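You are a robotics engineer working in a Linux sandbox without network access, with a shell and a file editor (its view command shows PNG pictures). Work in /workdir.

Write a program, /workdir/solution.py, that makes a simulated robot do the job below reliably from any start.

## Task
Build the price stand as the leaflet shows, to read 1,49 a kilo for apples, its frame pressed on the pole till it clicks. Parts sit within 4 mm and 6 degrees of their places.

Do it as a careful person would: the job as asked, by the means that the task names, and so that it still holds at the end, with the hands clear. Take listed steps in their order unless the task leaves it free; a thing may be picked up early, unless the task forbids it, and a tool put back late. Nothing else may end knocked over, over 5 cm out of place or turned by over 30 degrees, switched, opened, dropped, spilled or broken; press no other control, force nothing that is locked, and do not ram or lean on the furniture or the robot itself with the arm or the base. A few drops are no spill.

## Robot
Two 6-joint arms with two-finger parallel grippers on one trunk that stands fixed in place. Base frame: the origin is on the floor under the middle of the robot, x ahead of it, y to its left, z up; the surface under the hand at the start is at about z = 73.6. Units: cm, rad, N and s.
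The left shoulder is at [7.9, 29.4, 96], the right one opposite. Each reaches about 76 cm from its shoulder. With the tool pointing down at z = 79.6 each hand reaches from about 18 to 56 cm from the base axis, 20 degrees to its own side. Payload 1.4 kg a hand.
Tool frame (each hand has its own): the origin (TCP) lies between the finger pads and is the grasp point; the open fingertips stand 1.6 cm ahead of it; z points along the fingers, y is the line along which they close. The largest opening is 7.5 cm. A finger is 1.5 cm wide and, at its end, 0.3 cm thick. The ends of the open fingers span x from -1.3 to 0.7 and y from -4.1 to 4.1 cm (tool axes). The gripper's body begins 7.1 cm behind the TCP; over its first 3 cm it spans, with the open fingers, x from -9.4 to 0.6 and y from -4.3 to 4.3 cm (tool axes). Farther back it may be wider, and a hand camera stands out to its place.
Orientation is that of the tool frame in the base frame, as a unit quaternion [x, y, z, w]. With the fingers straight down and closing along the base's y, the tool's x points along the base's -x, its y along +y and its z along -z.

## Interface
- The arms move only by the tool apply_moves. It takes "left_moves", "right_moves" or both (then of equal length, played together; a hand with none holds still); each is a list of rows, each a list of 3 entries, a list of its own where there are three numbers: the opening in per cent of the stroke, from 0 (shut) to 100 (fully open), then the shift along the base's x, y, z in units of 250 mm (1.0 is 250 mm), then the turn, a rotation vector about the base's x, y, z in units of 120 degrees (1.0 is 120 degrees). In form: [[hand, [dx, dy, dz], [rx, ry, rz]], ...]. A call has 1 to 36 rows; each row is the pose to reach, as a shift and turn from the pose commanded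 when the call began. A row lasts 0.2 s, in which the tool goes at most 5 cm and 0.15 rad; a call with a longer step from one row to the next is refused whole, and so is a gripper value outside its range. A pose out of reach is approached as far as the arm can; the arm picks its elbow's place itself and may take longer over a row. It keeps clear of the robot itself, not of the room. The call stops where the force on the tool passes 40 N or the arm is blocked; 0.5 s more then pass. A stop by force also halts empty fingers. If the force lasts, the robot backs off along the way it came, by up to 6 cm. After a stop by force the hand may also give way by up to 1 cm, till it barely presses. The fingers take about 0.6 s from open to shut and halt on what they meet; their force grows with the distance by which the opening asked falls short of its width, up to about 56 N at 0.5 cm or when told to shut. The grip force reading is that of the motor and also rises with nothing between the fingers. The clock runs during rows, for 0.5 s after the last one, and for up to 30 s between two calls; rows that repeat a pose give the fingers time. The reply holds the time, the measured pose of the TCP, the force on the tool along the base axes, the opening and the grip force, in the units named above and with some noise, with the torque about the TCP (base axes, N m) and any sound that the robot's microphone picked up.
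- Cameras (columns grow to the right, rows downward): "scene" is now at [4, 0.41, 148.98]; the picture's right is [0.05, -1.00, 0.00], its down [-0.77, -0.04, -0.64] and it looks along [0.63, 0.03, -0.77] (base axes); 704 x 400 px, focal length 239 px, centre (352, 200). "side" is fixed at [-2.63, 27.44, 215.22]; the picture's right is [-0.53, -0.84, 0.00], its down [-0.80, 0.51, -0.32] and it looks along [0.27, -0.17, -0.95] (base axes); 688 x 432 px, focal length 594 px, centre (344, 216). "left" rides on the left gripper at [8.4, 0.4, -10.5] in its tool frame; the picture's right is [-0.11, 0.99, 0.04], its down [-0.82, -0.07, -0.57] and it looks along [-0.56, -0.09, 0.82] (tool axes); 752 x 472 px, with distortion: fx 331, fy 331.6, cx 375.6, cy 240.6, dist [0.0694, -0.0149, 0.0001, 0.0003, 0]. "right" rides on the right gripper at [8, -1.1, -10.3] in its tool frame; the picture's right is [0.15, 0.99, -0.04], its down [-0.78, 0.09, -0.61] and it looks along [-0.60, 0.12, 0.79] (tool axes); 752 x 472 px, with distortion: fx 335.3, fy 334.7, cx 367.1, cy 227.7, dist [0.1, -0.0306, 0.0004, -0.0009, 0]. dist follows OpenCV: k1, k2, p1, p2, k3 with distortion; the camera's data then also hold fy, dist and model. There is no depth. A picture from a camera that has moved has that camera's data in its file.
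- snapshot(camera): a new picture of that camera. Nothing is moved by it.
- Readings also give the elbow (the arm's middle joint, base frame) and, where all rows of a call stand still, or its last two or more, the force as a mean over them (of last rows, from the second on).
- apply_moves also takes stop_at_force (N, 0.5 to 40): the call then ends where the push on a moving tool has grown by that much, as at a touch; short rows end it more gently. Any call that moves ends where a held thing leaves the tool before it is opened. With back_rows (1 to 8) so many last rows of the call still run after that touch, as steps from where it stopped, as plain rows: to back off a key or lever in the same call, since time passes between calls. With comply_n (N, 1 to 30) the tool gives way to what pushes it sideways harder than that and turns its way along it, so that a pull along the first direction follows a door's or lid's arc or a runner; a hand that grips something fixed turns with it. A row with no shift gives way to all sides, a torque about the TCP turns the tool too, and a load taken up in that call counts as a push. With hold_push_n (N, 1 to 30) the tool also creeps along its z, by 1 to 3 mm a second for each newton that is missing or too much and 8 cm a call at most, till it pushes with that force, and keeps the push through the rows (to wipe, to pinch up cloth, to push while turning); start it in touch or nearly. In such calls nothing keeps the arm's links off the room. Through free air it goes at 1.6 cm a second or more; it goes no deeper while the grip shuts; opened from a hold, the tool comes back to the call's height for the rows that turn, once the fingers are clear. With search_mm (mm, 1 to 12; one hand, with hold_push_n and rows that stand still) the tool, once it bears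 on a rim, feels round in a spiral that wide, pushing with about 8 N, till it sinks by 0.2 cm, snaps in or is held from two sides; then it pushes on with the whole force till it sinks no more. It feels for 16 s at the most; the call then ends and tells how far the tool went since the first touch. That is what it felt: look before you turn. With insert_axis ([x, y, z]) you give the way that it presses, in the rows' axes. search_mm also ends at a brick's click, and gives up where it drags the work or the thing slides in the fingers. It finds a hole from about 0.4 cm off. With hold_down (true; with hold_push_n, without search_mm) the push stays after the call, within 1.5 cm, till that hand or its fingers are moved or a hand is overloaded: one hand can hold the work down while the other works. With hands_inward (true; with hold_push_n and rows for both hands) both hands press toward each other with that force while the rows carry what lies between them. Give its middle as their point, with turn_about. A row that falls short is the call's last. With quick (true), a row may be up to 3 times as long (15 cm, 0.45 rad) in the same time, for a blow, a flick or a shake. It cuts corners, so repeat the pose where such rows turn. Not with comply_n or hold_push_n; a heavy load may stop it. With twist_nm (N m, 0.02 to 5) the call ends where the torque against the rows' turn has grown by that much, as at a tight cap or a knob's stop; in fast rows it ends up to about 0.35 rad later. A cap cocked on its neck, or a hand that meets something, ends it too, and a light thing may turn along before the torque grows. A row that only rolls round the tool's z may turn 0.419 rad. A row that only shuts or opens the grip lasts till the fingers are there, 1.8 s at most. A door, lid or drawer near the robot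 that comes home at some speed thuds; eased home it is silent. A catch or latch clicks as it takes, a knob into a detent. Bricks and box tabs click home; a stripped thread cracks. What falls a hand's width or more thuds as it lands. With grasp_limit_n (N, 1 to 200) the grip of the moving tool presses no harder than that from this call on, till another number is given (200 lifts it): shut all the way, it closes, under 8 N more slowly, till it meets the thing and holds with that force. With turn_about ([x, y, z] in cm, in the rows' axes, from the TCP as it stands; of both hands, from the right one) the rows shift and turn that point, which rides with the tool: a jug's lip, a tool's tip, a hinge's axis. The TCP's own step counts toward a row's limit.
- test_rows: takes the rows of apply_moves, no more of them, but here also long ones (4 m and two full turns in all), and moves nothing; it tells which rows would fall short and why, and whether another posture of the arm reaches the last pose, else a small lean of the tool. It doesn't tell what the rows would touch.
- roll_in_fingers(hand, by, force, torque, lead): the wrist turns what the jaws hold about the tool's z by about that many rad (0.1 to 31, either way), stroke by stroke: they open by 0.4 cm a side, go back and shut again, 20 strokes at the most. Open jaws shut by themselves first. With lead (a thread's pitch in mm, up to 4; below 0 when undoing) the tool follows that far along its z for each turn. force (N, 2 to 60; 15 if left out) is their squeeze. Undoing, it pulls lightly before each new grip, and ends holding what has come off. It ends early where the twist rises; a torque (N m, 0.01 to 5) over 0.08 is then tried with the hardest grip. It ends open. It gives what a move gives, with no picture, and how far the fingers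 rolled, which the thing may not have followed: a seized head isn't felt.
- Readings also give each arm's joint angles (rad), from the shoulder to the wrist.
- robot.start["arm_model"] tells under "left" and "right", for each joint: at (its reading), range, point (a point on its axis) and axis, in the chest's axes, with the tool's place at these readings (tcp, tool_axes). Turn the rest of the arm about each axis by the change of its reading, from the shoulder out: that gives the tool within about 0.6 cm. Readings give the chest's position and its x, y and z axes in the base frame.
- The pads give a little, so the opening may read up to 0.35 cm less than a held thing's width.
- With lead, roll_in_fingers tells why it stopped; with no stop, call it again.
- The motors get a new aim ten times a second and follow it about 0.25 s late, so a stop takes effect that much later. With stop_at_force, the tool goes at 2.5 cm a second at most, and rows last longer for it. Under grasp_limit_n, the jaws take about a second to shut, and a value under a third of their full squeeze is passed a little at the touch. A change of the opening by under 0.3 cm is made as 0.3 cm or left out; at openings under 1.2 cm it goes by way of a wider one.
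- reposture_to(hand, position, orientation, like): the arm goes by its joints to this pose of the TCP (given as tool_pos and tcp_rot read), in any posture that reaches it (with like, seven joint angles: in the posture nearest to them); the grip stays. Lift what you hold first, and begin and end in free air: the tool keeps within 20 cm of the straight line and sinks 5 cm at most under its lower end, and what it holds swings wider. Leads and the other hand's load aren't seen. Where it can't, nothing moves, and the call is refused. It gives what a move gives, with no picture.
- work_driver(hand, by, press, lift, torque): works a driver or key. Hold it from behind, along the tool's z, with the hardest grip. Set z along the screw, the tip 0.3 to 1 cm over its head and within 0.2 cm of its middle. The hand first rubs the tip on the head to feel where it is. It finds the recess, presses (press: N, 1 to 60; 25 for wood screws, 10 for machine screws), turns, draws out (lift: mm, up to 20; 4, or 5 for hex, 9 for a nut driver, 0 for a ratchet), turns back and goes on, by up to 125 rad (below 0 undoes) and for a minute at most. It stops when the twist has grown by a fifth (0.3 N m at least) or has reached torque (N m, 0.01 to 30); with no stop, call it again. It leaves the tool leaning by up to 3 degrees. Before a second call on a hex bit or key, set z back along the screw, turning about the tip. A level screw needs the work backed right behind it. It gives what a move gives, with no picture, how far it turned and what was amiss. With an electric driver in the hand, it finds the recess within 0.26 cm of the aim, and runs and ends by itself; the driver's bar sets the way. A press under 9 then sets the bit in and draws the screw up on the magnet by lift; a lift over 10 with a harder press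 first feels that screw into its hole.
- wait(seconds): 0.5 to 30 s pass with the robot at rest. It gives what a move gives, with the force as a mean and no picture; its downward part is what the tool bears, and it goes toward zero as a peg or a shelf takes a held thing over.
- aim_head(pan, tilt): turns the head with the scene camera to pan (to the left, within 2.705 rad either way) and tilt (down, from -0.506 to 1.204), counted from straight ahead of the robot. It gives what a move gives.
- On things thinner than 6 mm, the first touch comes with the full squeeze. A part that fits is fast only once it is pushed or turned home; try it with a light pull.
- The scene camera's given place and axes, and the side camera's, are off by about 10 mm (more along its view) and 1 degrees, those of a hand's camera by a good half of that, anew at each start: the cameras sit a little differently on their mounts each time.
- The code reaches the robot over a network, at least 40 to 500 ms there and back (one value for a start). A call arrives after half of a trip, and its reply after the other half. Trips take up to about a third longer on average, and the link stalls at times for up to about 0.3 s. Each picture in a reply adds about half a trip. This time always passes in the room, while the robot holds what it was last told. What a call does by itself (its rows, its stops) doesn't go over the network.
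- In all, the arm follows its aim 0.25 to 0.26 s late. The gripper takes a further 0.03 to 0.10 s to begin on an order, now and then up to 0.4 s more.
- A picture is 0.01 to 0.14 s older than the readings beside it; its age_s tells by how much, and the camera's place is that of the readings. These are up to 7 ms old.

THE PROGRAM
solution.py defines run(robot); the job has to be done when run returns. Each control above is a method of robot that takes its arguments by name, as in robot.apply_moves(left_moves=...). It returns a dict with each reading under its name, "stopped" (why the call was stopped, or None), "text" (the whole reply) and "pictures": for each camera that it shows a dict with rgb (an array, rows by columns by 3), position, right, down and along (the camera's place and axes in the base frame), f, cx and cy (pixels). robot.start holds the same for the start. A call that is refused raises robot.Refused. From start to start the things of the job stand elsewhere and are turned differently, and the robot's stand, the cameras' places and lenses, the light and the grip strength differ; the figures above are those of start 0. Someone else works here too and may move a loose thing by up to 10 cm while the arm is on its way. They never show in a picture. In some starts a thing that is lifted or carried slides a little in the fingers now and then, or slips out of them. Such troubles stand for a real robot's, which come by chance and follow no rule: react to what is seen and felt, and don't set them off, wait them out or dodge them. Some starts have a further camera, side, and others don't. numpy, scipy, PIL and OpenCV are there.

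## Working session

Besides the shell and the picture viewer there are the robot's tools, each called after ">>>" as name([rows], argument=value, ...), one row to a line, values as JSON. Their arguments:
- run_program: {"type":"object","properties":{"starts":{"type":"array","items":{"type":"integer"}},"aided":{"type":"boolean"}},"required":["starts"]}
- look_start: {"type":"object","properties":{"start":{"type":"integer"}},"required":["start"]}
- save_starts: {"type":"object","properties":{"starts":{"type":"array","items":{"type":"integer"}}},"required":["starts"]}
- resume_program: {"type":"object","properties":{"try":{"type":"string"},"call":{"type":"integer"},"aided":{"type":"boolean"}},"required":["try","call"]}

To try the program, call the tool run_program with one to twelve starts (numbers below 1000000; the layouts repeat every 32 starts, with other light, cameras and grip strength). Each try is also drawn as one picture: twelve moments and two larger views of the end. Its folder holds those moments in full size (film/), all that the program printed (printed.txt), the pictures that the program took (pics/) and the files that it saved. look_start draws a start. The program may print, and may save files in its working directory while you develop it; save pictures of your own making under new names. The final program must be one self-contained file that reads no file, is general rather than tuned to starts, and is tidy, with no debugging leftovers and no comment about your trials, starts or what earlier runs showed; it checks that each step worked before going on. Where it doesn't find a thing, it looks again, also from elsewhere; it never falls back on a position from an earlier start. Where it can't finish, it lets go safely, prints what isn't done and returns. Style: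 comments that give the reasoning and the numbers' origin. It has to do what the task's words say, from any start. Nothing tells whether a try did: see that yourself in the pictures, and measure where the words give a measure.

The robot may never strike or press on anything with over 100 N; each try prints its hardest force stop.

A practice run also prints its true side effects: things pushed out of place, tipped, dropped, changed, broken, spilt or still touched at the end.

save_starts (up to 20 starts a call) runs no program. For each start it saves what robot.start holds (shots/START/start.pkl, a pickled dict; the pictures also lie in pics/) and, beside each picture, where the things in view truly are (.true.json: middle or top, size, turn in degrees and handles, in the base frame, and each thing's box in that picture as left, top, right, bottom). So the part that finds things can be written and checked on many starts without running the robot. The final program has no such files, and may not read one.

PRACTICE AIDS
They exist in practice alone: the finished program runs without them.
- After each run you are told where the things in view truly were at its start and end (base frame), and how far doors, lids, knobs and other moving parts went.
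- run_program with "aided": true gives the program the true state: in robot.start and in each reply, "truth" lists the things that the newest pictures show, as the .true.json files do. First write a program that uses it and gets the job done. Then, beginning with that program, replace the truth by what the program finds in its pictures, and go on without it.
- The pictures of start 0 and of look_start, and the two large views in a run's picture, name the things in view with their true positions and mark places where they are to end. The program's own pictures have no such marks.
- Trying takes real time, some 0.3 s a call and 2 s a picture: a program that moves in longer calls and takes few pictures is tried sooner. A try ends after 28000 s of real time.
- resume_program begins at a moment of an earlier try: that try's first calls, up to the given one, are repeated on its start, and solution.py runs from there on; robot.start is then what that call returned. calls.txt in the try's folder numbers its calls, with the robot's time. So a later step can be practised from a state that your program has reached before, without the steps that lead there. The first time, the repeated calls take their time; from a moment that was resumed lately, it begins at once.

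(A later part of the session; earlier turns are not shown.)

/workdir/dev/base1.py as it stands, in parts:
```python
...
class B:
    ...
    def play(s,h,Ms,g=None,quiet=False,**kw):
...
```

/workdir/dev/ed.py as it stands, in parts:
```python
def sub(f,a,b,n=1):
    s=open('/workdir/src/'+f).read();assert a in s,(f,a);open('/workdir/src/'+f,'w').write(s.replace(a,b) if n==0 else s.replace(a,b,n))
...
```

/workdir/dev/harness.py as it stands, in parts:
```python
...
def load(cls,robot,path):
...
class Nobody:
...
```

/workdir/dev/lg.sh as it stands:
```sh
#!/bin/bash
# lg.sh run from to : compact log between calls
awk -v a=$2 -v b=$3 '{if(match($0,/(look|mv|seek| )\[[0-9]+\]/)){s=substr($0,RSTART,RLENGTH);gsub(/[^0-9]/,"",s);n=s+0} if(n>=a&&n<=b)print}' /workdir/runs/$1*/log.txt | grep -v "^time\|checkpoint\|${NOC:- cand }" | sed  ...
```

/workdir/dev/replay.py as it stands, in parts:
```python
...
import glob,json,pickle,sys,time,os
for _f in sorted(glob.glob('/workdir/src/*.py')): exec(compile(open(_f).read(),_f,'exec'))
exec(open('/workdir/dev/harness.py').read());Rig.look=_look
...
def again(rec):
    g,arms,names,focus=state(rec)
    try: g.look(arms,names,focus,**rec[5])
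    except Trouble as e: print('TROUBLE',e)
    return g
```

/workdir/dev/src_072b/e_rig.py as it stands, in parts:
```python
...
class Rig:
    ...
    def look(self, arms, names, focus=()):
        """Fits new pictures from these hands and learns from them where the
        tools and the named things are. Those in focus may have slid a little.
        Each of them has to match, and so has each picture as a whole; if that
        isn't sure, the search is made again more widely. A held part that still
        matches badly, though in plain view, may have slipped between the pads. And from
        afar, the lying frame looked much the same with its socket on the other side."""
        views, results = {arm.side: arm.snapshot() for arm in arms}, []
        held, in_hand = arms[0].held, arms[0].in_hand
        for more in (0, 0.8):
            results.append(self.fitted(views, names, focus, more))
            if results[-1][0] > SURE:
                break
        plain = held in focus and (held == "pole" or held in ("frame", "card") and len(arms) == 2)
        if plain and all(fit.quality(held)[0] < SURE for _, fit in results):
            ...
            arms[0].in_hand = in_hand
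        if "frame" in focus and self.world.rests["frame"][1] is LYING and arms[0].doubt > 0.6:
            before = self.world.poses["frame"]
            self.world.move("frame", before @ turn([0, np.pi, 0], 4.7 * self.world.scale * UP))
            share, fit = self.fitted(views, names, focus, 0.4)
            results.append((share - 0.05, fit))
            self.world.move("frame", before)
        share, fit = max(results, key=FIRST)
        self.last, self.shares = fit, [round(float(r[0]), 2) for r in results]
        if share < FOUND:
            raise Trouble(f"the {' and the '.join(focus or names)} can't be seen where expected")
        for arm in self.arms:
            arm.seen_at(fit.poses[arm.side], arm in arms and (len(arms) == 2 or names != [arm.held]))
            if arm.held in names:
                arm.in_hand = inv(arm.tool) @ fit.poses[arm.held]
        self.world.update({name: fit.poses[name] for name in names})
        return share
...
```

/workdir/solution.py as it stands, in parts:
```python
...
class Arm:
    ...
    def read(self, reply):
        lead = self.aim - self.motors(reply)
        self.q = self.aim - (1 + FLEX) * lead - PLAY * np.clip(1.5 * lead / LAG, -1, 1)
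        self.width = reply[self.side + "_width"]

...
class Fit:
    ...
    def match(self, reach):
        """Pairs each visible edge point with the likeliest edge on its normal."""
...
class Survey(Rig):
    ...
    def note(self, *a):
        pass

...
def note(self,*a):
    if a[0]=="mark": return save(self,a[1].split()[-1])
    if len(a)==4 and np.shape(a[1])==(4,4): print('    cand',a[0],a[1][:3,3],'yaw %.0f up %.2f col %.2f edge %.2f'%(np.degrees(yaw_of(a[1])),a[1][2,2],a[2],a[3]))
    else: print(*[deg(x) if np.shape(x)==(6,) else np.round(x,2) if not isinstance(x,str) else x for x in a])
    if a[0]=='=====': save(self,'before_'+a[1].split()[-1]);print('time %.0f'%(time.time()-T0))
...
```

```bash
cd /workdir; python3 - <<'E'
import cv2,numpy as np
ims=[cv2.imread(f'runs/{r}/film.png')[618:982,:640] for r in ('049_start471','068_start563')]
cv2.imwrite('pics/m.png',np.hstack(ims))
E
cat src/d_world.py
```

```text
# ---------------------------------------------------------------- the things
# Boxes (x0, x1, y0, y1, z0, z1, rounding), measured by fitting them to close
# pictures. All parts share one scale, which is found at each start. A part's
# origin is the middle of its bottom; its front looks along -y.

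def block(x, y, z0, z1, rounding=0.03, at=(0, 0)):
    return [[at[0] - x, at[0] + x, at[1] - y, at[1] + y, z0, z1, rounding]]


def ring(outer, inner, z0, z1, at=(0, 0)):
    (X, Y), (x, y) = outer, inner
    return [b for s in (-1, 1) for b in block((X - x) / 2, Y, z0, z1, at=(at[0] + s * (X + x) / 2, at[1]))
            + block(x, (Y - y) / 2, z0, z1, at=(at[0], at[1] + s * (Y + y) / 2))]


def frame_boxes():
    """Socket, floor, back wall, middle wall, front lip, then the posts."""
    boxes = [[-9.45, 9.45, *b] for b in ([-1.08, 1.1, 2, 2.75], [0.65, 0.94, 2.75, 7.4],
                                         [-0.26, 0.16, 2.75, 6.63], [-1.08, -0.77, 2.75, 3.3])]
    for x in (-4.6, 0, 4.6):
        boxes += [[x - 0.245, x + 0.245, -0.77, -0.26, 2.75, 5.82], [x - 0.55, x + 0.55, -1.08, -0.77, 3.3, 5.82]]
    for s in (-1, 1):
        boxes += [[*sorted([s * 9.45, s * inner]), *b] for inner, b in (
            (9.05, [0.16, 0.65, 2.75, 7.4]), (9.0, [-0.77, -0.26, 2.75, 5.82]), (8.65, [-1.08, -0.77, 3.3, 5.82]))]
    return ring((1.09, 1.09), (0.535, 0.535), 0, 2) + [b + [0.04] for b in boxes]


SLOTS = [(x, y) for y in (-4, 4) for x in (-7.2, 0, 7.2)]
POLE_HOLDER, CARD_HOLDER, PEG = (11.3, 0), (-3, 4.25), (-3, -3.57)
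PLATES = ("foot", "board", "rack")
BOXES = {
    "foot": block(6.5, 6.5, 0, 0.8, 0.37) + ring((1.297, 1.297), (0.735, 0.735), 0.8, 3.19),
    "pole": block(0.7, 0.7, 0, 7, 0.05) + block(0.5, 0.5, 7, 8.6, 0.1),
    "frame": frame_boxes(),
    "tile": block(2, 0.2, 0, 5.8),
    "card": block(9, 0.2, 0, 12.5),
    "board": block(13.5, 6, 0, 1, 0.17) + ring((9.75, 0.78), (9.25, 0.3), 1, 3.35, CARD_HOLDER)
    + ring((1.6, 1.6), (0.85, 0.85), 1, 3, POLE_HOLDER) + block(0.5, 0.5, 1, 2.6, at=PEG),
    "rack": block(10.5, 6, 0, 1, 0.18) + [b for at in SLOTS for b in ring((2.65, 0.77), (2.18, 0.32), 1, 2.8, at)],
    "leaflet": block(21, 0.2, 0, 28) + [[-20.1, 20.1, -0.25, 0, z - 0.05, z + 0.05, 0] for z in (0.9, 12.9, 25)]
    + [[x - 0.05, x + 0.05, -0.25, 0, 0.9, 25, 0] for x in np.linspace(-20.1, 20.1, 5)],     # its printed lines
}
# Fewer and fuller boxes, for keeping clear.
HULLS = {
    **BOXES,
    "foot": BOXES["foot"][:1] + block(1.3, 1.3, 0.8, 3.2),
    "frame": block(1.09, 1.09, 0, 2) + block(9.45, 1.09, 2, 5.82) + block(9.45, 0.6, 5.82, 7.4, at=(0, 0.34)),
    "board": BOXES["board"][:1] + BOXES["board"][-1:] + block(9.75, 0.78, 1, 3.35, at=CARD_HOLDER)
    + block(1.6, 1.6, 1, 3, at=POLE_HOLDER),
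    "rack": BOXES["rack"][:1] + [b for at in SLOTS for b in block(2.65, 0.77, 1, 2.8, at=at)],
    "leaflet": block(21.5, 7, 0, 28.5, at=(0, 6.3)),
}
# The robot's own platform, the mast of its head and the feet of its arms.
TRUNK = [[-12, 16.7, -45, 45, 60, 89.5], [-9, 3, -5, 5, 89, 160], [2, 10, 26, 34, 89, 97], [2, 10, -34, -26, 89, 97]]


class Joint:
    """Where a part belongs: its seat on its parent, that deep under the rim.

    The fits have half a millimetre of play, less than the arms can hit. So a part
    finds the opening by touch, on a `way` of x, y, height over the rim, share of
    the tilt about its corner, and yaw. The way overshoots by some millimetres,
    which the soft arm takes up."""

    def __init__(self, parent, seat, depth, way, corner=0, tilt=(0, 0)):
        self.parent, self.seat, self.depth = parent, seat, depth
        self.way, self.corner, self.tilt = way, vec(corner, 0, 0), vec(*tilt, 0)

    def poses(self, scale):
        """The way as poses in the seat's axes."""
        return [shift(x, y, z + self.depth * scale) @ turn(share * self.tilt + yaw * UP, scale * self.corner)
                for x, y, z, share, yaw in self.way]


def pocket(x):
    """A tile comes tilted and off to one side, slides down along the middle wall
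    till its low corner is in, is drawn sideways against the post and set upright."""
    return Joint("frame", (x, -0.515, 2.75), 3.07, corner=-2, tilt=(0.04, -0.2), way=[
        (0.75, -0.3, 1.3, 1, -0.04), (0.75, -0.3, -0.15, 1, -0.04), (0.75, 0.6, -0.25, 1, -0.04),
        (0.6, 0.6, -0.65, 1, -0.04), (-0.7, 0.6, -0.7, 1, -0.04), (-0.7, 0.6, -0.65, 0.65, 0.04),
        (-0.4, 0.4, -1.2, 0, 0.02), (0, 0.1, -1.6, 0, 0)])


# A square peg rubs round on the rim, ever wider and harder, till it drops in.
SPIRAL = [(0, 0, 0.6, 0, 0), (0, 0, -0.25, 0, 0),
          *[(r * np.cos(15 * np.pi * r), r * np.sin(15 * np.pi * r), -0.1 - r, 0, 0) for r in np.linspace(0.2, 0.6, 19)],
          (0, 0, -0.7, 0, 0), (0, 0, -1.2, 0, 0)]
# In the leaflet's order.
JOINTS = {
    "foot": Joint("table", (0, 0, 0), 0, [(0, 0, 1.5, 0, 0)]),
    "pole": Joint("foot", (0, 0, 0.8), 2.39, SPIRAL),
    "frame": Joint("pole", (0, 0, 7), 1.6, SPIRAL),
    "tile one": pocket(-6.9), "tile four": pocket(-2.3), "tile nine": pocket(2.3), "tile kilo": pocket(6.9),
    # The card comes up against the tiles' backs, then slides down along the back wall.
    "card": Joint("frame", (0, 0.405, 2.75), 4.65, corner=9, tilt=(0, 0.085), way=[
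        (-0.8, 0.15, 1.8, 1, 0), (-0.8, 0.15, -0.2, 1, 0), (-0.8, -0.8, -0.3, 1, 0), (-0.8, -0.8, -0.9, 1, 0),
        (-0.8, 0.6, -0.95, 1, 0), (-0.8, 0.6, -1.4, 1, 0), (0.7, 0.5, -1.45, 1, 0), (0.5, 0.7, -1.7, 0, -0.02),
        (-0.4, 0.7, -1.9, 0, 0.02), (0, 0.2, -2.5, 0, 0)]),
}


def kind_of(name):
    return name.split()[0]


def lying(M):
    return M[2, 2] < 0.9


class World:
    """Where the things are believed to be, and the room that they leave."""

    def __init__(self, scale, table, poses=(), rests=()):
        self.scale, self.table = scale, table
        self.shapes = {kind: Shape(boxes, self.size(kind)) for kind, boxes in BOXES.items()}
        self.poses = dict(poses)
        self.rests = dict(rests)    # name: (what it rests on, how loosely, its seat there if it has one)

    def size(self, name):
        return 1 if name == "leaflet" else self.scale

    def shape(self, name):
        return self.shapes[kind_of(name)]

    def at(self, x, y, z):
        """A shift given in the parts' nominal measures."""
        return shift(x * self.scale, y * self.scale, z * self.scale)

    def level(self, M):
        """The nearest pose that stands flat on the table."""
        return shift(*M[:2, 3], self.table) @ rz(yaw_of(M))

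    def hull(self, name):
        return np.array(HULLS[kind_of(name)])[:, :6] * self.size(name)

    def middle(self, name):
        return apply(self.poses[name], self.shape(name).middle)

    def over(self, name, points):
        """Which of the points are over a thing's plate."""
        return np.all(abs(apply(inv(self.poses[name]), points)[..., :2]) < self.hull(name)[0, [1, 3]], axis=-1)

    def ground(self, points):
        """The height of the table, or of the plate, under each point."""
        return self.table + sum(self.over(n, points) * self.hull(n)[0, 5] for n in PLATES if n in self.poses)

    def move(self, name, M):
        """Puts a thing elsewhere, with all that rests on it."""
        for other, (parent, _, _) in self.rests.items():
            if parent == name and other in self.poses:
                self.move(other, M @ inv(self.poses[name]) @ self.poses[other])
        self.poses[name] = M

    def update(self, poses):
        for name in sorted(poses, key=lambda n: -len(self.family(n))):
            self.move(name, poses[name])

    def settle(self, name, M):
        """Notes a thing as resting loosely where it was found."""
        self.move(name, M)
        if name in PLATES or name == "leaflet":
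            self.rests[name] = ("table", ON_TABLE if name in PLATES else LYING, None)
            return
        plate = next((n for n in PLATES if n in self.poses and self.over(n, self.middle(name))), "table")
        self.rests[name] = (plate, LYING if lying(M) else STANDING, None)

    def wobbly(self, name):
        """Whether a part stands outside the holders, where a touch topples it."""
        return self.rests[name][1] is STANDING and not any(
            norm(self.poses[name][:3, 3] - apply(self.poses[plate], self.scale * vec(*spot, 1))) < 0.7
            for plate, spot in HOLDERS.values())

    def family(self, name):
        """A thing and all that rests on it."""
        return [name] + [n for other, rest in self.rests.items() if rest[0] == name for n in self.family(other)]

    def company(self, name):
        """All that rests, directly or not, on the same thing as this one."""
        parent = self.rests[name][0]
        return self.company(parent) if parent in self.poses else self.family(name)

    def balls(self, name, M=np.eye(4), radius=0.2):
        """Small balls along the edges of a thing's hull."""
        points = []
        for box in self.hull(name):
            lo, hi = box[0::2] + radius, np.maximum(box[1::2] - radius, box[0::2] + radius)
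            axes = [np.linspace(a, b, int(np.ceil((b - a) / 2.5 - 0.1)) + 1) for a, b in zip(lo, hi)]
            points += list(np.transpose(grid(*axes)))
        return placed(M, np.c_[points, np.full(len(points), radius)])

    def hidden(self, eye, points, without, more=()):
        """Which of the points the things, or more (shape, pose, margin), hide from an eye."""
        hiders = [*more] + [(self.shape(n), M, 0) for n, M in self.poses.items() if n not in without]
        return np.any([shape.hides(apply(inv(M), eye), apply(inv(M), points), m) for shape, M, m in hiders], axis=0)

    def room(self, balls, without=(), only=None):
        """The least gap between the balls and the things, for each set of balls."""
        things = [(self.poses[n], self.hull(n)) for n in only or self.poses if n not in without]
        points, radii = np.vsplit(np.array(balls.reshape(-1, 4).T, np.float32, order="C"), [3])
        gap = np.full_like(radii, 9)
        if only is None:
            things.append((np.eye(4), TRUNK))
            gap = np.minimum(gap, points[2] - radii - np.float32(self.table))
        for M, boxes in things:
            into, (lo, hi) = np.float32(inv(M)), np.float32(boxes).reshape(-1, 3, 1, 2).transpose(3, 0, 1, 2)
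            local = into[:3, :3] @ points + into[:3, 3:]
            near = np.flatnonzero(box_distance(local, lo.min(0), hi.max(0)) < gap + radii)
            gap[0, near] = np.minimum(gap[0, near], box_distance(local.take(near, 1), lo, hi).min(0) - radii[0, near])
        return gap.reshape(balls.shape[:-1]).min(-1).astype(float)


def box_distance(points, lo, hi):
    return np.sqrt(np.sum((points - np.minimum(np.maximum(points, lo), hi)) ** 2, axis=-2))


def gap_between(a, b):
    """The least gap between two sets of balls."""
    a, b = np.float32(a), np.float32(b)
    squares = (np.sum(a[..., :3] ** 2, -1)[..., :, None] + np.sum(b[..., :3] ** 2, -1)[..., None, :]
               - 2 * a[..., :3] @ np.swapaxes(b[..., :3], -1, -2))
    return (np.sqrt(np.maximum(squares, 0)) - a[..., :, None, 3] - b[..., None, :, 3]).min((-1, -2)).astype(float)


def arm_gap(a, b):
    """The room between two arms' balls. The robot itself halts when links or
    hand bodies come within 4 cm of each other."""
    return np.minimum(gap_between(a, b), gap_between(a[..., :16, :], b[..., :16, :]) - 3.5)


def find_route(start, goal, room, rng):
    """Corners of a way in joint space on which `room` stays at 2 cm, or near the
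    ends at what it is there. Corners are drawn round the two ends and between
    them, mostly with the shoulder drawn back, which lifts the hand."""
    reach = vec(40, 40, 35, 25, 20, 12)     # cm that a rad of each joint moves the hand
    ends = np.minimum(room(np.array([start, goal])) - 0.25, 2)

    def length(a, b):
        return norm((b - a) * reach, axis=-1)

    def free(a, b):
        for step in (12, 1.5):
            path = np.linspace(a, b, int(length(a, b) / step) + 3)[1:-1]
            need = np.minimum(ends[0] + 0.1 * length(start, path), ends[1] + 0.1 * length(path, goal))
            if np.any(room(path) < np.minimum(need, 2)):
                return False
        return True

    if free(start, goal):
        return [goal]
    middles = start + rng.choice([0, 0, 0.25, 0.5, 0.75, 1, 1], (1000, 1)) * (goal - start)
    spread = rng.uniform(0.2, 1.6, (1000, 1)) * (rng.normal(size=(1000, 6)) * [0.25, 0.2, 0.3, 0.3, 0.25, 0.3]
                                                 - [0, 0.3, 0, 0, 0, 0])
    corners = np.clip(middles + spread, LOWEST + 0.1, HIGHEST - 0.1)
    corners = corners[room(corners) > 2.5]
    trees = [[start]], [[goal]]
    for corner in sorted(corners, key=lambda q: length(start, q) + length(q, goal))[::2]:
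        ways = []
        for tree in trees:
            nearest = sorted(tree[1:], key=lambda way: length(way[-1], corner) + 10 * len(way))[:1]
            way = next((way + [corner] for way in tree[:1] + nearest if free(way[-1], corner)), None)
            if way:
                tree.append(way)
                ways.append(way)
        if len(ways) == 2:
            return ways[0][1:] + ways[1][-2::-1]
    return None
```

View /workdir/pics/m.png

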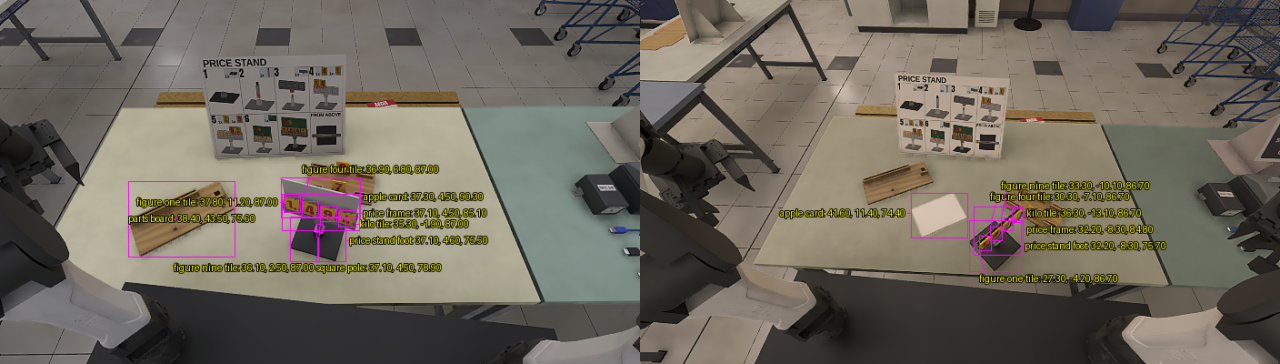

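```bash
cd /workdir; dev/lg.sh 074_start660 84 104 230; echo; dev/lg.sh 074_start665 268 296 230
```

```text
 mv[84] l grip 0.0 miss [0.0 -0. -0.0] F [-1.9, 0.5, 0.4] w1.39
 mv[86] l grip 0.0 miss [0.0 0.0 -0.] F [-1.0, 0.6, 0.3] w2.59
 mv[88] l trace 5.0 miss [0.1 -0.1 0.1] F [1.5, -2.8, -0.2]
 look[90] l+r S[0.6] foot:0.90/0.9 pole:0.68/0.6 dl[-0.0 -0.0 -0.0 0.2 0.1 0.0] dr[-0.0 0.0 -0.0 0.0 -0.0 0.0] d_pole[-0.0 0. -0.0 -0.0 0.1 -0.2]
height -0.04
===== frame
 mv[91] r travel 34.9 miss [0.0 0.0 -0.1] F [0.0, -1.0, -3.3]
 mv[92] l travel 54.2 miss [0.1 0.0 0.0] F [2.6, 0.3, -1.0]
 look[93] l S[0.13, 0.29, 0.0] frame:0.2 dl[0. 0. 0. 0. 0. 0.] d_frame[0. 0. 0. 0. 0. 0.]
Trouble with the frame: the frame can't be seen where expected
===== frame
 mv[94] l travel 24.2 miss [0.0 -0.0 -0.0] F [0.7, -0.6, -1.5]
 seek[96] foot scene True 0.7s table
 seek[96] board scene True 1.0s table
 seek[96] rack scene True 2.7s table
 seek[96] frame scene True 1.2s table
 mv[97] l travel 25.0 miss [-0.0 0.0 0.0] F [-4.6, -2.0, -0.7]
 look[98] l S[0.57, 0.5] foot:0.0 board:0.5 rack:0.0 dl[-0.2 -0.1 -0.4 -0.1 0.7 -0.3]
 seek[98] frame left True 1.4s table
 mv[99] l travel 8.7 miss [0.0 0.1 0.0] F [3.0, 2.8, -0.6]
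 look[100] l S[0.69, 0.3] frame:0.7 dl[0.0 -0.0 -0.2 0.1 -0.0 -0.2] d_frame[0. -0.1 -0.0 0.7 -0.4 0.6]
 mv[101] l trace 2.7 miss [0.0 -0.0 -0.0] F [0.6, 0.7, 1.1]
 look[102] l S[0.6] frame:0.6 dl[0. 0. 0.0 0.0 0.0 0.] d_frame[0. 0.0 0. 0.0 0.0 -0.0]
 mv[103] l trace 3.4 miss [-0.0 -0.1 -0.1] F [0.8, 0.5, 1.6]
 look[104] l S[0.7] frame:0.7 dl[0.0 0. -0. -0.0 0.0 -0.0] d_frame[0.0 -0. 0.0 -0.7 -0.0 0.3]

 mv[268] l trace 3.4 miss [0.0 0.2 0.2] F [-0.1, -0.9, 1.9]
 look[269] l S[0.6] board:0.6 card:0.7 dl[-0.0 -0.0 0.0 0.0 0.2 0.0] d_card[-0.0 0.0 0. -0.0 0.3 -0.0]
 mv[270] l settle 0.2 miss [0.0 -0.0 -0.1] F [0.5, -1.0, 0.5] w4.50
 mv[271] l settle 0.2 miss [0.0 -0.0 0.0] F [-3.5, 0.9, 0.2] w4.50
 mv[272] l grip 0.0 miss [0.0 -0.0 0.0] F [-3.3, 1.4, -0.6] w0.29
 mv[274] l trace 5.5 miss [0.0 0.1 0.0] F [-1.1, -0.3, -2.1]
 look[275] l S[0.6] card:0.7 board:0.7 dl[0.0 0.0 -0.0 0.1 -0.3 0.1] d_card[0.0 0.0 0.0 -0.1 -0.3 -0.2]
 mv[277] l travel 41.9 miss [0.1 -0.0 -0.0] F [2.5, -0.6, 1.8]
 mv[279] r travel 47.0 miss [0.1 0.0 0.1] F [0.6, -0.7, -0.5]
 look[281] l+r S[0.8] card:0.82/0.8 dl[0.0 -0.0 -0.1 0.1 0.4 -0.3] dr[0.0 0.1 0.0 0.0 0.2 -0.2] d_card[0.1 -0.0 0.0 0.2 0.0 0.4]
 mv[282] r travel 8.6 miss [-0.0 0.1 0.1] F [0.6, 0.3, 1.6]
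 look[284] r+l S[0.41, 0.4] card:0.45/0.7 dr[0. 0. 0. 0. 0. 0.] dl[0. 0. 0. 0. 0. 0.] d_card[0. 0. 0. 0. 0. 0.]
Trouble with the card: the card can't be seen where expected
===== card
 mv[286] r trace 5.0 miss [-0.0 -0.0 -0.0] F [1.4, 0.8, -2.4]
 mv[288] r travel 47.6 miss [-0.0 0.0 -0.1] F [-1.6, 2.4, -2.6]
 mv[289] l travel 48.3 miss [0.0 -0.0 -0.0] F [-1.9, -3.3, -3.2]
 seek[291] foot scene True 1.2s table
 seek[291] board scene True 0.7s table
 seek[291] rack scene True 1.1s table
 mv[292] l travel 47.8 miss [0. -0.0 0.2] F [3.1, 0.6, 1.5]
 mv[294] r travel 50.9 miss [0.0 -0.0 -0.3] F [0.8, -1.0, -2.0]
 look[296] l+r S[0.6] card:0.90/0.6 dl[0.0 -0.0 0.0 -0.7 0. 0.0] dr[-0.1 -0.0 0.0 -0.4 0.4 -0.9] d_card[-0.1 0.0 0.0 0.4 0.3 -0.6]
```

```bash
cd /workdir; sed -n 1,45p src/a_geom.py; cat src/f_survey.py
```

```text
import collections
import contextlib
import functools
import itertools
import operator

import cv2
import numpy as np
from scipy.spatial import ConvexHull
from scipy.spatial.transform import Rotation

# ------------------------------------------------------------------ geometry
# Lengths are in cm, angles in rad, and a pose is a 4 x 4 matrix. Most helpers
# take whole stacks of them, since the planners try many at once.

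rad = np.radians
norm = np.linalg.norm
UP = np.array([0.0, 0.0, 1.0])
FIRST = operator.itemgetter(0)


def vec(*x):
    return np.array(x, float)


def unit(v):
    return np.asarray(v, float) / np.maximum(norm(v, axis=-1, keepdims=True), 1e-12)


def wrap(a, period=2 * np.pi):
    return (a + period / 2) % period - period / 2


def pose(R=np.eye(3), p=(0, 0, 0)):
    M = np.zeros(np.broadcast_shapes(np.shape(R)[:-2], np.shape(p)[:-1]) + (4, 4))
    M[..., :3, :3], M[..., :3, 3], M[..., 3, 3] = R, p, 1
    return M


def shift(x, y, z):
    return pose(p=np.stack(np.broadcast_arrays(x, y, z), axis=-1))


def spin(axis, angle):
    c, s, i, j = np.cos(angle), np.sin(angle), (axis + 1) % 3, (axis + 2) % 3


# ------------------------------------------------------------ finding things

def ramp(x, a, b):
    return np.clip((x - a) / (b - a), 0, 1)


def tints(view, camera, table):
    """Soft masks of the things' colours. They are judged by log ratios against
    the table's own colour, which cancels the light's and the camera's cast."""
    x, y = grid(range(22, 60, 2), range(-44, 45, 2))
    local = apply(inv(camera), np.c_[x, y, np.full(len(x), table)])
    pixels = view.project(local[local[:, 2] > 1])
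    colours = np.array(sorted(view.sample(view.rgb, pixels[None, view.usable(pixels)])[0].astype(float), key=sum))
    # Things and fingers cover up to half of these points, and all are darker.
    top = np.median(colours[int(0.6 * len(colours)):], axis=0)
    r, g, b = np.log((cv2.GaussianBlur(view.rgb, (0, 0), 0.8) + 4.0) / (top + 4)).astype(np.float32).transpose(2, 0, 1)
    light, neutral = (r + g + b) / 3, ramp(np.maximum(abs(r - g), g - b), 0.25, 0.12)
    return {"dark": neutral * ramp(light, -0.35, -0.6), "pale": neutral * ramp(light, -0.9, -0.6),
            "grey": neutral * ramp(b - r, 0.04, 0.11) * ramp(light, -0.7, -0.45),
            "wood": ramp(r - b, 0.1, 0.22) * ramp(r - g, -0.1, 0),
            "yellow": ramp((r - b) * (1 + 0.6 * ramp(g, -0.2, -0.05)), 0.55, 0.85),      # paler where the light falls on it
            "green": ramp(g - r, 0.08, 0.2) * ramp(g - b, -0.1, 0), "red": r - g, "light": light,
            "print": ramp(cv2.GaussianBlur(neutral * abs(light - cv2.GaussianBlur(light, (0, 0), 3)), (0, 0), 5), 0.02, 0.08)}


def find_brink(view, camera, table):
    """The table's near edge as x at y = 0 and a slope: the farthest line along most
    of which the top gives way to something darker, be it the robot's platform."""
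    light, y = tints(view, camera, table)["light"], np.arange(-30, 31)
    lines = np.transpose(grid(np.arange(15, 40, 0.25), np.arange(-0.25, 0.25, 0.01)))
    x = lines[:, :1] + lines[:, 1:] * y
    top, beyond = (view.sample(light, view.project(apply(inv(camera), shift(x + dx, y, table)[..., :3, 3]))) for dx in (0.6, -0.3))
    share = np.mean((top > -0.25) & (beyond < top - 0.1), axis=1)
    return lines[np.argmax(share + 0.3 * lines[:, 0] * (share > min(0.65, 0.8 * share.max())))]


# What a thing shows from afar: one or two rectangles as tint, middle and half sides.
PATCHES = {
    "foot": [("dark", (0, 0, 0.8), (6.5, 6.5, 0))],
    "board": [("wood", (0, 0, 1), (13.5, 6, 0)), ("green", (*CARD_HOLDER, 8), (9, 0, 4))],
    "rack": [("wood", (0, 0, 1), (10.5, 6, 0)), *[("yellow", (*slot, 4.9), (2, 0, 1.9)) for slot in SLOTS]],
    "leaflet": [("print", (0, 0, 14), (21, 0, 14))],
    "frame": [("grey", (0, 0, 4.7), (9.45, 0, 2.7)), ("grey", (0, 0, 1), (1, 0, 1))],
    "pole": [("dark", (0, 0, 7.8), (0.5, 0, 0.8)), ("pale", (0, 0, 4.5), (0.7, 0, 2.5))],
    "tile": [("yellow", (0, 0, 2.9), (2, 0, 2.9))],
    "card": [("green", (0, 0, 6.25), (9, 0, 6.25))],
}
# How it can rest: its turns about x and its own z in degrees, and its origin's height.
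STANCES = {"foot": [(0, 0, 0)], "board": [(0, 0, 0)], "rack": [(0, 0, 0)], "leaflet": [(-19, 0, 0)],
           "frame": [(90, 0, 1.3), (-90, 0, 1.3)], "pole": [(0, 0, 0), (90, 0, 0.7)],
           "tile": [(0, 0, 0), (90, 0, 0.2)], "card": [(0, 0, 0), (90, 0, 0.2)]}
# A tile that was dropped may also lean on a slot's wall or stand on its side.
FALLEN = [(65, 0, 0.2), (90, 32, 1.2), (90, 90, 2)]
# Where to look first for the parts that have a holder.
HOLDERS = {"card": ("board", CARD_HOLDER), "pole": ("board", POLE_HOLDER),
           **{f"tile {k + 1}": ("rack", slot) for k, slot in enumerate(SLOTS)}}
# Into how many equal turns about z its shape falls.
SYMMETRY = {"foot": 4, "pole": 4, "rack": 2, "tile": 2, "card": 2}
# The tiles' red figures as far as they show above the rack, in cells of 2.5 by 3 mm.
FIGURES = dict(zip(("one", "four", "nine", "kilo", "six", "seven"), np.reshape([c == "#" for c in "".join("""
    .......... .......... .......... .......... .......... ..........
    ...##..... ...#####.. ...####... ....##.... ..######.. .########.
    .####..... ...#####.. ..######.. ...###.... ..#######. .########.
    .####..... ...#####.. .###..###. ...###.... .###..###. .....####.
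    ..###..... ..######.. .###..###. ....##.... .###...... .....###..
    ..###..... ..##.###.. .###..###. .......... .###...... .....###..
    ..###..... ..##.###.. .###..###. .......... .#######.. ....###...
    ..###..... .###.###.. .########. .......... .########. ....###...
    ..###..... .##..###.. ..#######. ..#....... .###..###. ...####...
    ..###..... .##..###.. ......###. ..##.###.. .###..###. ...###....
    ..###..... .########. ......###. ..##.###.. .###..###. ...###....
    ..###..##. .########. .###..###. ..##.#.#.. ..##..##.. ..####....
    """.split())], (12, 6, 10)).swapaxes(0, 1).reshape(6, -1)))
ANYWHERE = 62, (48, 0)      # radius and middle of the table's part within reach


class Survey(Rig):
    """Finding things by their colours first and then by their edges."""

    def paint(self, fit, v, name):
        """A function that rates poses of a thing by the colours in a view. Where
        known things or the fingers may hide it, the colour counts half."""
        world, view, camera = self.world, fit.views[v], fit.poses[v]
        masks, kind = tints(view, camera, world.table), kind_of(name)
        covered, taken = 1 - view.free, np.zeros_like(view.free)
        corners = [(taken, apply(arm.tool, piece * [1, s, 1])) for arm in self.arms if arm.side == v
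                   for piece in finger_corners(arm.width) + [HAND_CORNERS] for s in (1, -1)]
        for other in set(world.poses) - {name}:
            alike = PATCHES[kind_of(other)][0][0] == PATCHES[kind][0][0] or other == "leaflet"
            corners += [(taken if alike else covered, apply(world.poses[other], np.transpose(grid(*box.reshape(3, 2)))))
                        for box in np.array(BOXES[kind_of(other)])[:, :6] * world.size(other)]
        for image, points in corners:
            cv2.fillConvexPoly(image, cv2.convexHull(view.project(apply(inv(camera), points)).astype(np.int32)), 1)

        def look_up(mask, poses, points):
            pixels = view.project(apply(inv(camera) @ poses, points * world.size(name)))
            x, y = np.moveaxis(np.clip(pixels + 0.5, 0, [view.width - 1, view.height - 1]).astype(int), -1, 0)
            return mask[y, x].mean(-1)

        def rate(poses, middle_only=False):
            scores = []
            for tint, middle, half in PATCHES[kind]:
                plain = masks[tint] * (1 - taken) * view.free
                if middle_only:
                    return look_up(plain, poses, middle + np.transpose(grid(*[np.unique([-h, 0, h]) * 0.6 for h in half])))
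                steps = np.transpose(grid(*[np.linspace(-1, 1, 5 if h > 2 or not scores else 3) if h else [0] for h in half]))
                rim = steps[abs(steps).max(1) == 1] * (half + min(0.3 + 0.1 * max(half), 1.3) * np.ones(3))
                scores.append(look_up(np.maximum(plain, 0.5 * (covered | taken)), poses, middle + 0.85 * steps * half)
                              - 0.6 * look_up(plain, poses, middle + rim))
            return 0.6 * scores[0] + 0.4 * np.mean(scores[1:] or scores, axis=0)

        return rate

    def guesses(self, fit, v, name, around, radius):
        """The likeliest distinct poses of a thing within a radius, by colour."""
        world, kind, rate = self.world, kind_of(name), self.paint(fit, v, name)
        step = 0.4 if kind in ("pole", "tile") else 1
        x, y = grid(*[np.arange(c - radius, c + radius, step) for c in around[:2]])
        spots = shift(x, y, world.table)[(self.inland(np.c_[x, y][:, None]) > -2) & (np.hypot(x - around[0], y - around[1]) < radius)]
        if len(STANCES[kind]) > 1:
            spots[:, 2, 3] = world.ground(spots[:, :3, 3])
        chosen, corners = [], np.transpose(grid(*world.hull(name)[0].reshape(3, 2))) + UP
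        for angle, roll, height in STANCES[kind] + FALLEN * (kind == "tile" and name in JOINTS):
            stance = world.at(0, 0, height) @ rx(rad(angle)) @ rz(rad(roll))
            stance = shift(*-apply(stance, world.size(name) * vec(*PATCHES[kind][0][1]))[:2], 0) @ stance
            share = rate(spots @ rz(-np.pi / 2) @ stance, True)
            likely = spots[np.argsort(-share)[:np.clip(np.sum(share > 0.2), 1, 1500)]]
            yaws = rad(np.arange(0, 360 / (SYMMETRY.get(kind, 1) if angle == 0 else 1), 7.5))
            yaws = yaws[np.sin(yaws) < -0.5] if kind == "leaflet" else yaws     # it is read from the front
            poses = (likely[:, None] @ rz(yaws) @ stance).reshape(-1, 4, 4)
            score, points = rate(poses), apply(poses, corners)
            if kind == "pole" and angle:    # its shaft may have the table's colour, so edges have to tell how it lies
                best, shape = np.argsort(-score)[:4000], world.shape(name)
                score[best] += fit.views[v].support(inv(fit.poses[v]) @ poses[best], shape.points, shape.tangents).mean(1)
            for _ in range(6 // len(STANCES[kind])):
                i = np.argmax(score)
                chosen.append(poses[i])
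                score[norm(points - points[i], axis=2).max(1) < 4 * step] = 0
        return chosen, rate

    def seek(self, views, v, name, radius, around=None):
        """Looks for a thing by its colour in one of the views and fits its edges in
        all of them. A thing that is found is put into the world."""
        world, kind, found = self.world, kind_of(name), []
        fit = self.scene([], views, without=world.family(name), margin=0.1)
        guesses, rate = self.guesses(fit, v, name, world.middle(name) if around is None else around, radius)
        rates = [rate] + [self.paint(fit, "scene", name) for other in views if v != other == "scene"]
        before = world.poses.get(name)
        for M in guesses + [before] * (before is not None):
            if rate(M[None])[0] < 0.3:
                continue
            twins = M @ rz(2 * np.pi * np.arange(4) / SYMMETRY.get(kind, 1))
            M, fit.ties = twins[np.argmin(apart(twins, rz(-np.pi / 2) if before is None else before)[1])], []
            fit.add_body(name, world.shape(name), M)
            for rider in world.family(name)[1:]:
                fit.add_body(rider, world.shape(rider), M @ inv(before) @ world.poses[rider], on=name)
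            fit.tie("base", name, (1, 0.5, 1, 0.07, 0.12, 0.07) if lying(M) else (1, 1, 0.1, 0.02, 0.02, 0.15))
            for camera in views:
                fit.tie("base", camera, READING / 50)
            fit.solve((4, 3, 2))
            M = best_of(fit, [{}] + [{name: other} for other in self.alternatives(fit, name, 2)], (3, 2)).poses[name]
            colour, (edges, count) = np.mean([rate(M[None])[0] for rate in rates]), fit.quality()
            self.note(name, M, colour, edges)
            shows = max(rate(M[None], True)[0] for rate in rates) > 0.15
            if shows and colour > 0.3 and edges > 0.2 and colour + edges > 0.8:
                # Edges tell less if few show or if they are seen from afar, but the frame
                # has many. And most likely a part is still where it was thought to be.
                trust = (2 if kind == "frame" else 0.7 if v == "scene" else 1.5) * count / (count + 10)
                moved = 0 if before is None or name in PLATES else np.minimum(apart(M, before), 1).sum()
                found.append((colour + trust * edges - 0.12 * moved, M))
        if found:
            # One view tells the distance poorly, but nothing lies under the table.
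            M = max(found, key=FIRST)[1]
            sight, sunk = (fit.poses[v] - M)[:3, 3], world.table - world.balls(name, M, 0)[:, 2].min()
            world.settle(name, shift(*max(sunk - 0.1, 0) * sight / sight[2]) @ M if lying(M) else M)
        return bool(found)

    def note(self, *a):
        pass

    def overview(self, pan=0.1):
        """A picture of the whole table from the head."""
        self.robot.aim_head(pan=pan, tilt=0.95)
        picture = self.robot.snapshot(camera="scene")["pictures"]["scene"]
        self.head = camera_pose(picture)
        return {"scene": View(picture)}

    def merge(self, views, names):
        """Fits things and cameras together. Pictures leave the size and the place
        of the whole open; those follow from where the cameras and the table
        should be."""
        for _ in range(4):
            old, fit = self.world, self.scene(names, views).solve((5, 3, 2))
            read = {"scene": self.head, **{arm.side: forward(arm.side, arm.q) @ arm.mount for arm in self.arms}}
            rows = [vec(0, 0, 1, old.table, TABLE) / 0.6, vec(0, 0, 0, 1, 1) / 0.06]
            for v in views:
                rows += list(np.c_[np.eye(3), fit.poses[v][:3, 3], read[v][:3, 3]] / (1.5 if v == "scene" else vec([0.8], [0.8], [0.4])))
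            *offset, growth = np.linalg.lstsq(np.array(rows)[:, :4], np.array(rows)[:, 4], rcond=None)[0]
            poses = {n: pose(M[:3, :3], growth * M[:3, 3] + offset) for n, M in fit.poses.items()}
            self.world = World(old.scale * growth, growth * old.table + offset[2], old.poses, old.rests)
            self.world.update({name: poses[name] for name in names})
            self.head_error = inv(self.head) @ poses["scene"]
            for arm in self.arms:
                if arm.side in views:
                    arm.seen_at(poses[arm.side], True)

    def close_up(self, name, spot, direction):
        """A picture of the spot where a part is sought, by the nearer hand that gets
        there, from about that direction. The plates show where its camera truly is."""
        for arm in sorted(self.arms, key=lambda arm: norm(SHOULDER[arm.side] - spot)):
            self.park(arm.other)
            if self.face(arm, spot + 3 * np.r_[np.eye(3), -np.eye(3)[:2]], lambda u: 3 * u @ unit(direction), (20, 25, 30), [name]):
                self.sees([arm], PLATES)
                return {arm.side: arm.view}, arm.side
        raise Trouble("no hand gets to look there")

    def figure(self, views, v, name):
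        """Reads a tile or the card and turns its pose the right way round. Gives
        the figure, "apples" or "back", or None where the view is too poor."""
        world, view, camera = self.world, views[v], self.scene([], views).poses[v]
        masks = {"any": 1, **tints(view, camera, world.table)}
        squarely = unit(world.middle(name) - camera[:3, 3]) @ world.poses[name][:3, 1]
        M = world.poses[name] @ rz(np.pi * (squarely < 0))
        ways = [M] + [M @ turn([0, np.pi, 0], world.shape(name).middle)] * int(lying(M))     # lying, it has no up

        def on_face(way, x, z):
            return apply(way, np.stack(np.atleast_2d(x, 0 * x - 0.2, z), axis=-1) * world.scale)

        def sample(tint, way, x, z):
            return view.sample(masks[tint] * view.free, view.project(apply(inv(camera), on_face(way, x, z))))

        if abs(squarely) < 0.25:
            return None
        if name == "card":
            # The front is green between the apples and the words, the back white.
            strip = grid(np.arange(-8, 8.5), np.arange(7, 12.1, 0.5))
            shows = np.mean(sample("any", M, *strip) * ~world.hidden(camera[:3, 3], on_face(M, *strip)[0], [name]))
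            green = sample("green", M, *strip).mean() / max(shows, 0.4)
            label = "apples" if green > 0.3 else "back" if green < 0.1 and shows > 0.4 else None
        else:
            z, x = grid(5.15 - 0.3 * np.arange(12), 0.25 * np.arange(-4.5, 5))
            dx, dz = grid(*[np.linspace(-0.3, 0.3, 7)] * 2)
            reds = [sample("red", way, x + dx[:, None], z + dz[:, None]) for way in ways]
            # Print varies by over 0.15, and the right figure correlates by over 0.8.
            # A back only has a small dark mark near its top.
            if np.median(reds[0].std(1)) < 0.08:
                least, spot = 0, grid(np.arange(-1, 1, 0.1), np.arange(3.6, 5.2, 0.1))
                readings = [(np.ptp(sample("light", way, *spot)), "back", k) for k, way in enumerate(ways)]
            else:
                # A nine that has fallen is not to be taken for the six.
                least, readings = 0.72, [(np.corrcoef(cells, red)[0, 1:].max(), label, k) for k, red in enumerate(reds)
                                         for label, cells in FIGURES.items() if (label, name) != ("six", "tile nine") or not lying(M)]
            (second, _, _), (best, label, k) = sorted([(-1, "", 0)] + readings)[-2:]
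            plain = np.mean([sample(tint, M, x, z) for tint in ("yellow", "wood")]) > 0.72     # a gleam pales it
            if best < max(least, second + 0.1) or not (plain or best > 0.85 and label != "back"):
                return None
            M = ways[k]
        world.poses[name] = M @ rz(np.pi * (label == "back"))
        return label

    def read_tiles(self, views, v):
        """Names the tiles after their figures. One that is turned away is looked
        at from behind, unless it is the only one left."""
        world = self.world
        labels = {name: None for name in world.poses if kind_of(name) == "tile"}
        for attempt in range(6):
            for name in labels:
                if labels[name] not in FIGURES:
                    labels[name] = self.figure(views, v, name) or labels[name]
            twice = {label for label in FIGURES if list(labels.values()).count(label) > 1}
            labels = {name: None if label in twice else label for name, label in labels.items()}
            unread = sorted((name for name in labels if labels[name] not in FIGURES), key=lambda n: world.middle(n)[0])
            left = set(FIGURES) - set(labels.values())
            if len(left) == len(unread) == 1 and labels[unread[0]]:
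                labels[unread.pop()] = left.pop()
            if not unread or not any("tile " + label in JOINTS for label in left):
                break
            name = unread[attempt % len(unread)]
            views, v = self.close_up(name, world.middle(name) + 2 * UP, world.poses[name][:3, :3] @ [self.rng.normal(0, 0.2), -1, 0.6])
            self.seek(views, v, name, 3)
        for name, label in labels.items():
            if label in FIGURES:
                world.poses["tile " + label], world.rests["tile " + label] = world.poses.pop(name), world.rests.pop(name)
        for name in set(JOINTS) - set(world.poses) - {"frame"}:
            raise Trouble(f"the {name} can't be told from the others")

    def find(self, name, spot):
        """Looks for a part round a spot with the hands, from a new side each time.
        A tile is only taken for the right one by its figure, unless it lies on it."""
        world, direction = self.world, vec(-0.7, 0, 1)
        for attempt in range(1, 6):
            views, v = self.close_up(name, spot, direction)
            direction = apply(rz(2.0 * attempt), [-0.7, 0, 1])
            if not self.seek(views, v, name, 16, spot):
                continue
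            if kind_of(name) not in ("tile", "card") or name not in JOINTS:
                return
            label, M = self.figure(views, v, name), world.poses[name]
            if f"tile {label}" == name or label == "apples" or label == "back" and (name == "card" or lying(M)):
                return
            if label in FIGURES:
                world.settle("tile " + label, M)
            elif attempt % 2:
                spot, direction = world.middle(name), 0.6 * UP - M[:3, 1] if abs(M[2, 1]) < 0.6 else direction + 2 * UP
        raise Trouble(f"the {name} can't be found")

    def survey(self, attempt):
        """Finds everything: roughly from the head, then closely with both hands."""
        self.world, self.head_error = World(1.0, TABLE), np.eye(4)
        for arm in self.arms:
            arm.forget()
            self.park(arm)
            self.calibrate(arm)
        views = self.overview(0.1 + 0.25 * attempt * (-1) ** attempt)
        self.find_plates(views)
        for name in ("leaflet", "frame"):
            self.seek(views, "scene", name, *ANYWHERE)
        eyes = dict(zip(sorted(("board", "rack"), key=lambda n: -self.world.middle(n)[1]), self.arms))
        for plate, arm in eyes.items():
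            M = self.world.poses[plate]
            front = unit(UP - M[:3, 1] * np.sign(M[0, 1]))
            if not self.face(arm, apply(M, np.transpose(grid([-7, 7], [-4, 4], [4.5]))), lambda u: 3 * u @ front,
                             (29, 33), self.world.poses):
                raise Trouble(f"no hand gets to look at the {plate}")
            self.look([arm], [plate], [plate])
            views[arm.side] = arm.view
        self.find_parts(views, eyes)
        self.brink = find_brink(views["scene"], self.head @ self.head_error, self.world.table)

    def find_plates(self, views):
        """Finds the foot, the board and the rack in the head's picture. The foot's
        plain outline gives the things' size first. The parts are put into their
        holders, as a first guess."""
        for name in PLATES:
            if not self.seek(views, "scene", name, *ANYWHERE):
                raise Trouble(f"the {name} can't be found")
            if name == "foot":
                self.merge(views, [name])
            for part, (plate, spot) in HOLDERS.items():
                if plate == name:
                    self.world.settle(part, self.world.poses[plate] @ self.world.at(*spot, 1))
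            self.seek(views, "scene", name, 5)
        self.merge(views, list(self.world.poses))

    def find_parts(self, views, eyes):
        """Finds the parts in the head's picture and in those of the hand that looks
        at their plate, and tells their fronts from their backs."""
        others, head = [name for name in ("leaflet", "frame") if name in self.world.poses], self.head @ self.head_error
        self.merge(views, PLATES)
        for name in others:
            self.world.move(name, self.head @ self.head_error @ inv(head) @ self.world.poses[name])
            self.seek(views, "scene", name, 6)
        for name, (plate, _) in HOLDERS.items():
            if not any(self.seek(views, eyes[plate].side, name, radius) for radius in (3.5 if plate == "rack" else 7, 16)):
                self.find(name, self.world.middle(name))
        if not self.figure(views, eyes["board"].side, "card"):
            self.find("card", self.world.middle("card"))
        self.read_tiles(views, eyes["rack"].side)
        if "frame" not in others:       # only the card can hide it from the head
            self.find("frame", self.world.middle("card") + [10, 0, 0])
```

```bash
cd /workdir; python3 - <<'E'
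exec(open('/workdir/dev/ed.py').read())
sub('a_geom.py','import collections\n','''"""Builds the price stand: foot, pole, frame, the tiles "1," "4" "9" "per kilo", apple card.

The arms are soft and their readings some millimetres off, while the fits have half
a millimetre of play. So nothing is done by the readings alone:
- Things are found by colour. Then box models of them are fitted to the edges in
  the pictures, together with the cameras' true places.
- Grasps, changes of hands and the place to build at are chosen by cost from many
  candidates, with a model of both arms and of the room that the things leave.
- A part is aimed by sight, with the idle hand looking on, and finds its opening by
  touch. The frame is pressed till the click is heard.
- Each step is checked in a picture. After a trouble the arms stand back, the things
  are found anew and the step is tried again.
"""
import collections
''')
sub('e_rig.py','''matches badly, though in plain view, may have slipped between the pads. And from
        afar, the lying frame looked much the same with its socket on the other side."""''','''matches badly, though in plain view, may have slipped between the pads. And from
        afar, the lying frame looks much the same with its socket on the other side."""''')
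E
cat > dev/final.py <<'E'
# the clean solution.py: the sources without the development notes
import glob,re,py_compile
s=''.join(open(f).read() for f in sorted(glob.glob('/workdir/src/*.py')))
s=s.replace('    def note(self, *a):\n        pass\n\n','')
s=''.join(l for l in s.splitlines(True) if not re.match(r'\s*self\.(note\(|last, self\.shares)',l))
s=re.sub(r'\n{4,}','\n\n\n',s).rstrip('\n')+'\n'
assert 'note(' not in s and 'self.last' not in s
open('/workdir/solution.py','w').write(s);py_compile.compile('/workdir/solution.py',doraise=True);print(s.count('\n'),'lines')
E
python3 dev/final.py; python3 -m pyflakes solution.py 2>&1 | head; grep -n -B3 '^# -----' solution.py | grep -v '^--' | cut -c1-80; sed -n 58,140p src/a_geom.py
```

```text
2405 lines
python3.13: No module named pyflakes
22-from scipy.spatial import ConvexHull
23-from scipy.spatial.transform import Rotation
24-
25:# ------------------------------------------------------------------ geometry
129-    return A
130-
131-
132:# ------------------------------------------------------------------ the arm
459-    return pose(U @ V, picture["position"])
460-
461-
462:# ------------------------------------------------------------- edge fitting
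838-    return fit.solve((2, 2))
839-
840-
841:# ---------------------------------------------------------------- the thing
1104-        if len(ways) == 2:
1105-            return ways[0][1:] + ways[1][-2::-1]
1106-    return None
1107:# ------------------------------------------------------- moving and lookin
1400-        return chosen[1:]
1401-
1402-
1403:# ------------------------------------------------------------ finding thin
1758-            self.find("frame", self.world.middle("card") + [10, 0, 0])
1759-
1760-
1761:# ------------------------------------------------------------------ graspi
2091-        arm.line(arm.tool @ BACK, step=0.8)
2092-
2093-
2094:# ------------------------------------------------------------------- the j
    c, s, i, j = np.cos(angle), np.sin(angle), (axis + 1) % 3, (axis + 2) % 3
    M = np.tile(np.eye(4), np.shape(angle) + (1, 1))
    M[..., i, i], M[..., j, j], M[..., j, i], M[..., i, j] = c, c, s, -s
    return M


def rx(angle):
    return spin(0, angle)


def ry(angle):
    return spin(1, angle)


def rz(angle):
    return spin(2, angle)


def turn(v, about=(0, 0, 0)):
    """The turn by a rotation vector about a point."""
    R = cv2.Rodrigues(np.asarray(v, float))[0]
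    return pose(R, about - R @ about)


def inv(M):
    R = np.swapaxes(M[..., :3, :3], -1, -2)
    return pose(R, -(R @ M[..., :3, 3:])[..., 0])


def apply(M, points):
    """Points carried by a pose; a stack of poses gives a stack of point lists."""
    moved = np.asarray(points, float) @ np.swapaxes(M[..., :3, :3], -1, -2)
    return moved + (M[..., None, :3, 3] if M.ndim > 2 else M[:3, 3])


def twist(M):
    """Shift and rotation vector of a pose as six numbers."""
    return np.concatenate([M[..., :3, 3], Rotation.from_matrix(M[..., :3, :3]).as_rotvec()], axis=-1)


def untwist(x):
    return pose(turn(x[3:])[:3, :3], x[:3])


def apart(A, B):
    """Distance and angle between two poses."""
    x = twist(inv(A) @ B)
    return norm(x[..., :3], axis=-1), norm(x[..., 3:], axis=-1)


def straight(A, B, step=1.0):
    """Poses on the straight way from A to B, about `step` apart, without A."""
    distance, angle = apart(A, B)
    n = int(max(distance, 25 * angle) / step) + 1
    return np.array([A @ untwist(twist(inv(A) @ B) * k / n) for k in range(1, n + 1)])


def yaw_of(M):
    return np.arctan2(M[..., 1, 0], M[..., 0, 0])


def grid(*axes):
    """Every combination of the values, as one array for each axis."""
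    return [a.ravel().astype(float) for a in np.meshgrid(*axes, indexing="ij")]


def adjoint(M):
    """Carries a small shift and turn from M's axes into those of its parent."""
    A = np.zeros((6, 6))
    A[:3, :3] = A[3:, 3:] = M[:3, :3]
    A[:3, 3:] = np.cross(M[:3, 3], M[:3, :3].T).T
    return A
```

```bash
cd /workdir; sed -i '1s/^/\n\n/' src/e_rig.py; cat > /tmp/br.py <<'E'
exec(open('/workdir/dev/replay.py').read())
out={}
for d in sorted(glob.glob('/workdir/runs/07[2-4]*')):
    f=d+'/state_before_foot.pkl'
    if os.path.exists(f):
        g=load(Job,Nobody(),f);out[int(d.split('start')[1])%32]=np.round(g.brink,2).tolist()
print(sorted(out.items()))
E
python3 /tmp/br.py
```

```text
[(0, [19.5, 0.0]), (1, [19.0, -0.01]), (2, [22.0, -0.01]), (3, [20.75, 0.02]), (4, [22.5, -0.02]), (5, [19.0, 0.01]), (6, [25.0, -0.01]), (7, [19.5, 0.01]), (8, [19.25, 0.01]), (9, [19.25, 0.0]), (10, [22.5, -0.09]), (11, [19.5, 0.01]), (12, [26.0, 0.12]), (13, [22.25, -0.12]), (14, [18.75, -0.01]), (15, [19.5, 0.0]), (16, [19.75, 0.0]), (17, [19.5, -0.01]), (18, [19.75, 0.01]), (19, [22.5, -0.05]), (20, [19.5, 0.0]), (21, [20.75, 0.11]), (22, [19.5, 0.0]), (23, [19.5, -0.09]), (24, [24.25, -0.03]), (25, [19.0, 0.0]), (26, [19.0, -0.01]), (27, [24.25, 0.06]), (30, [25.75, 0.11]), (31, [24.75, -0.03])]
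```

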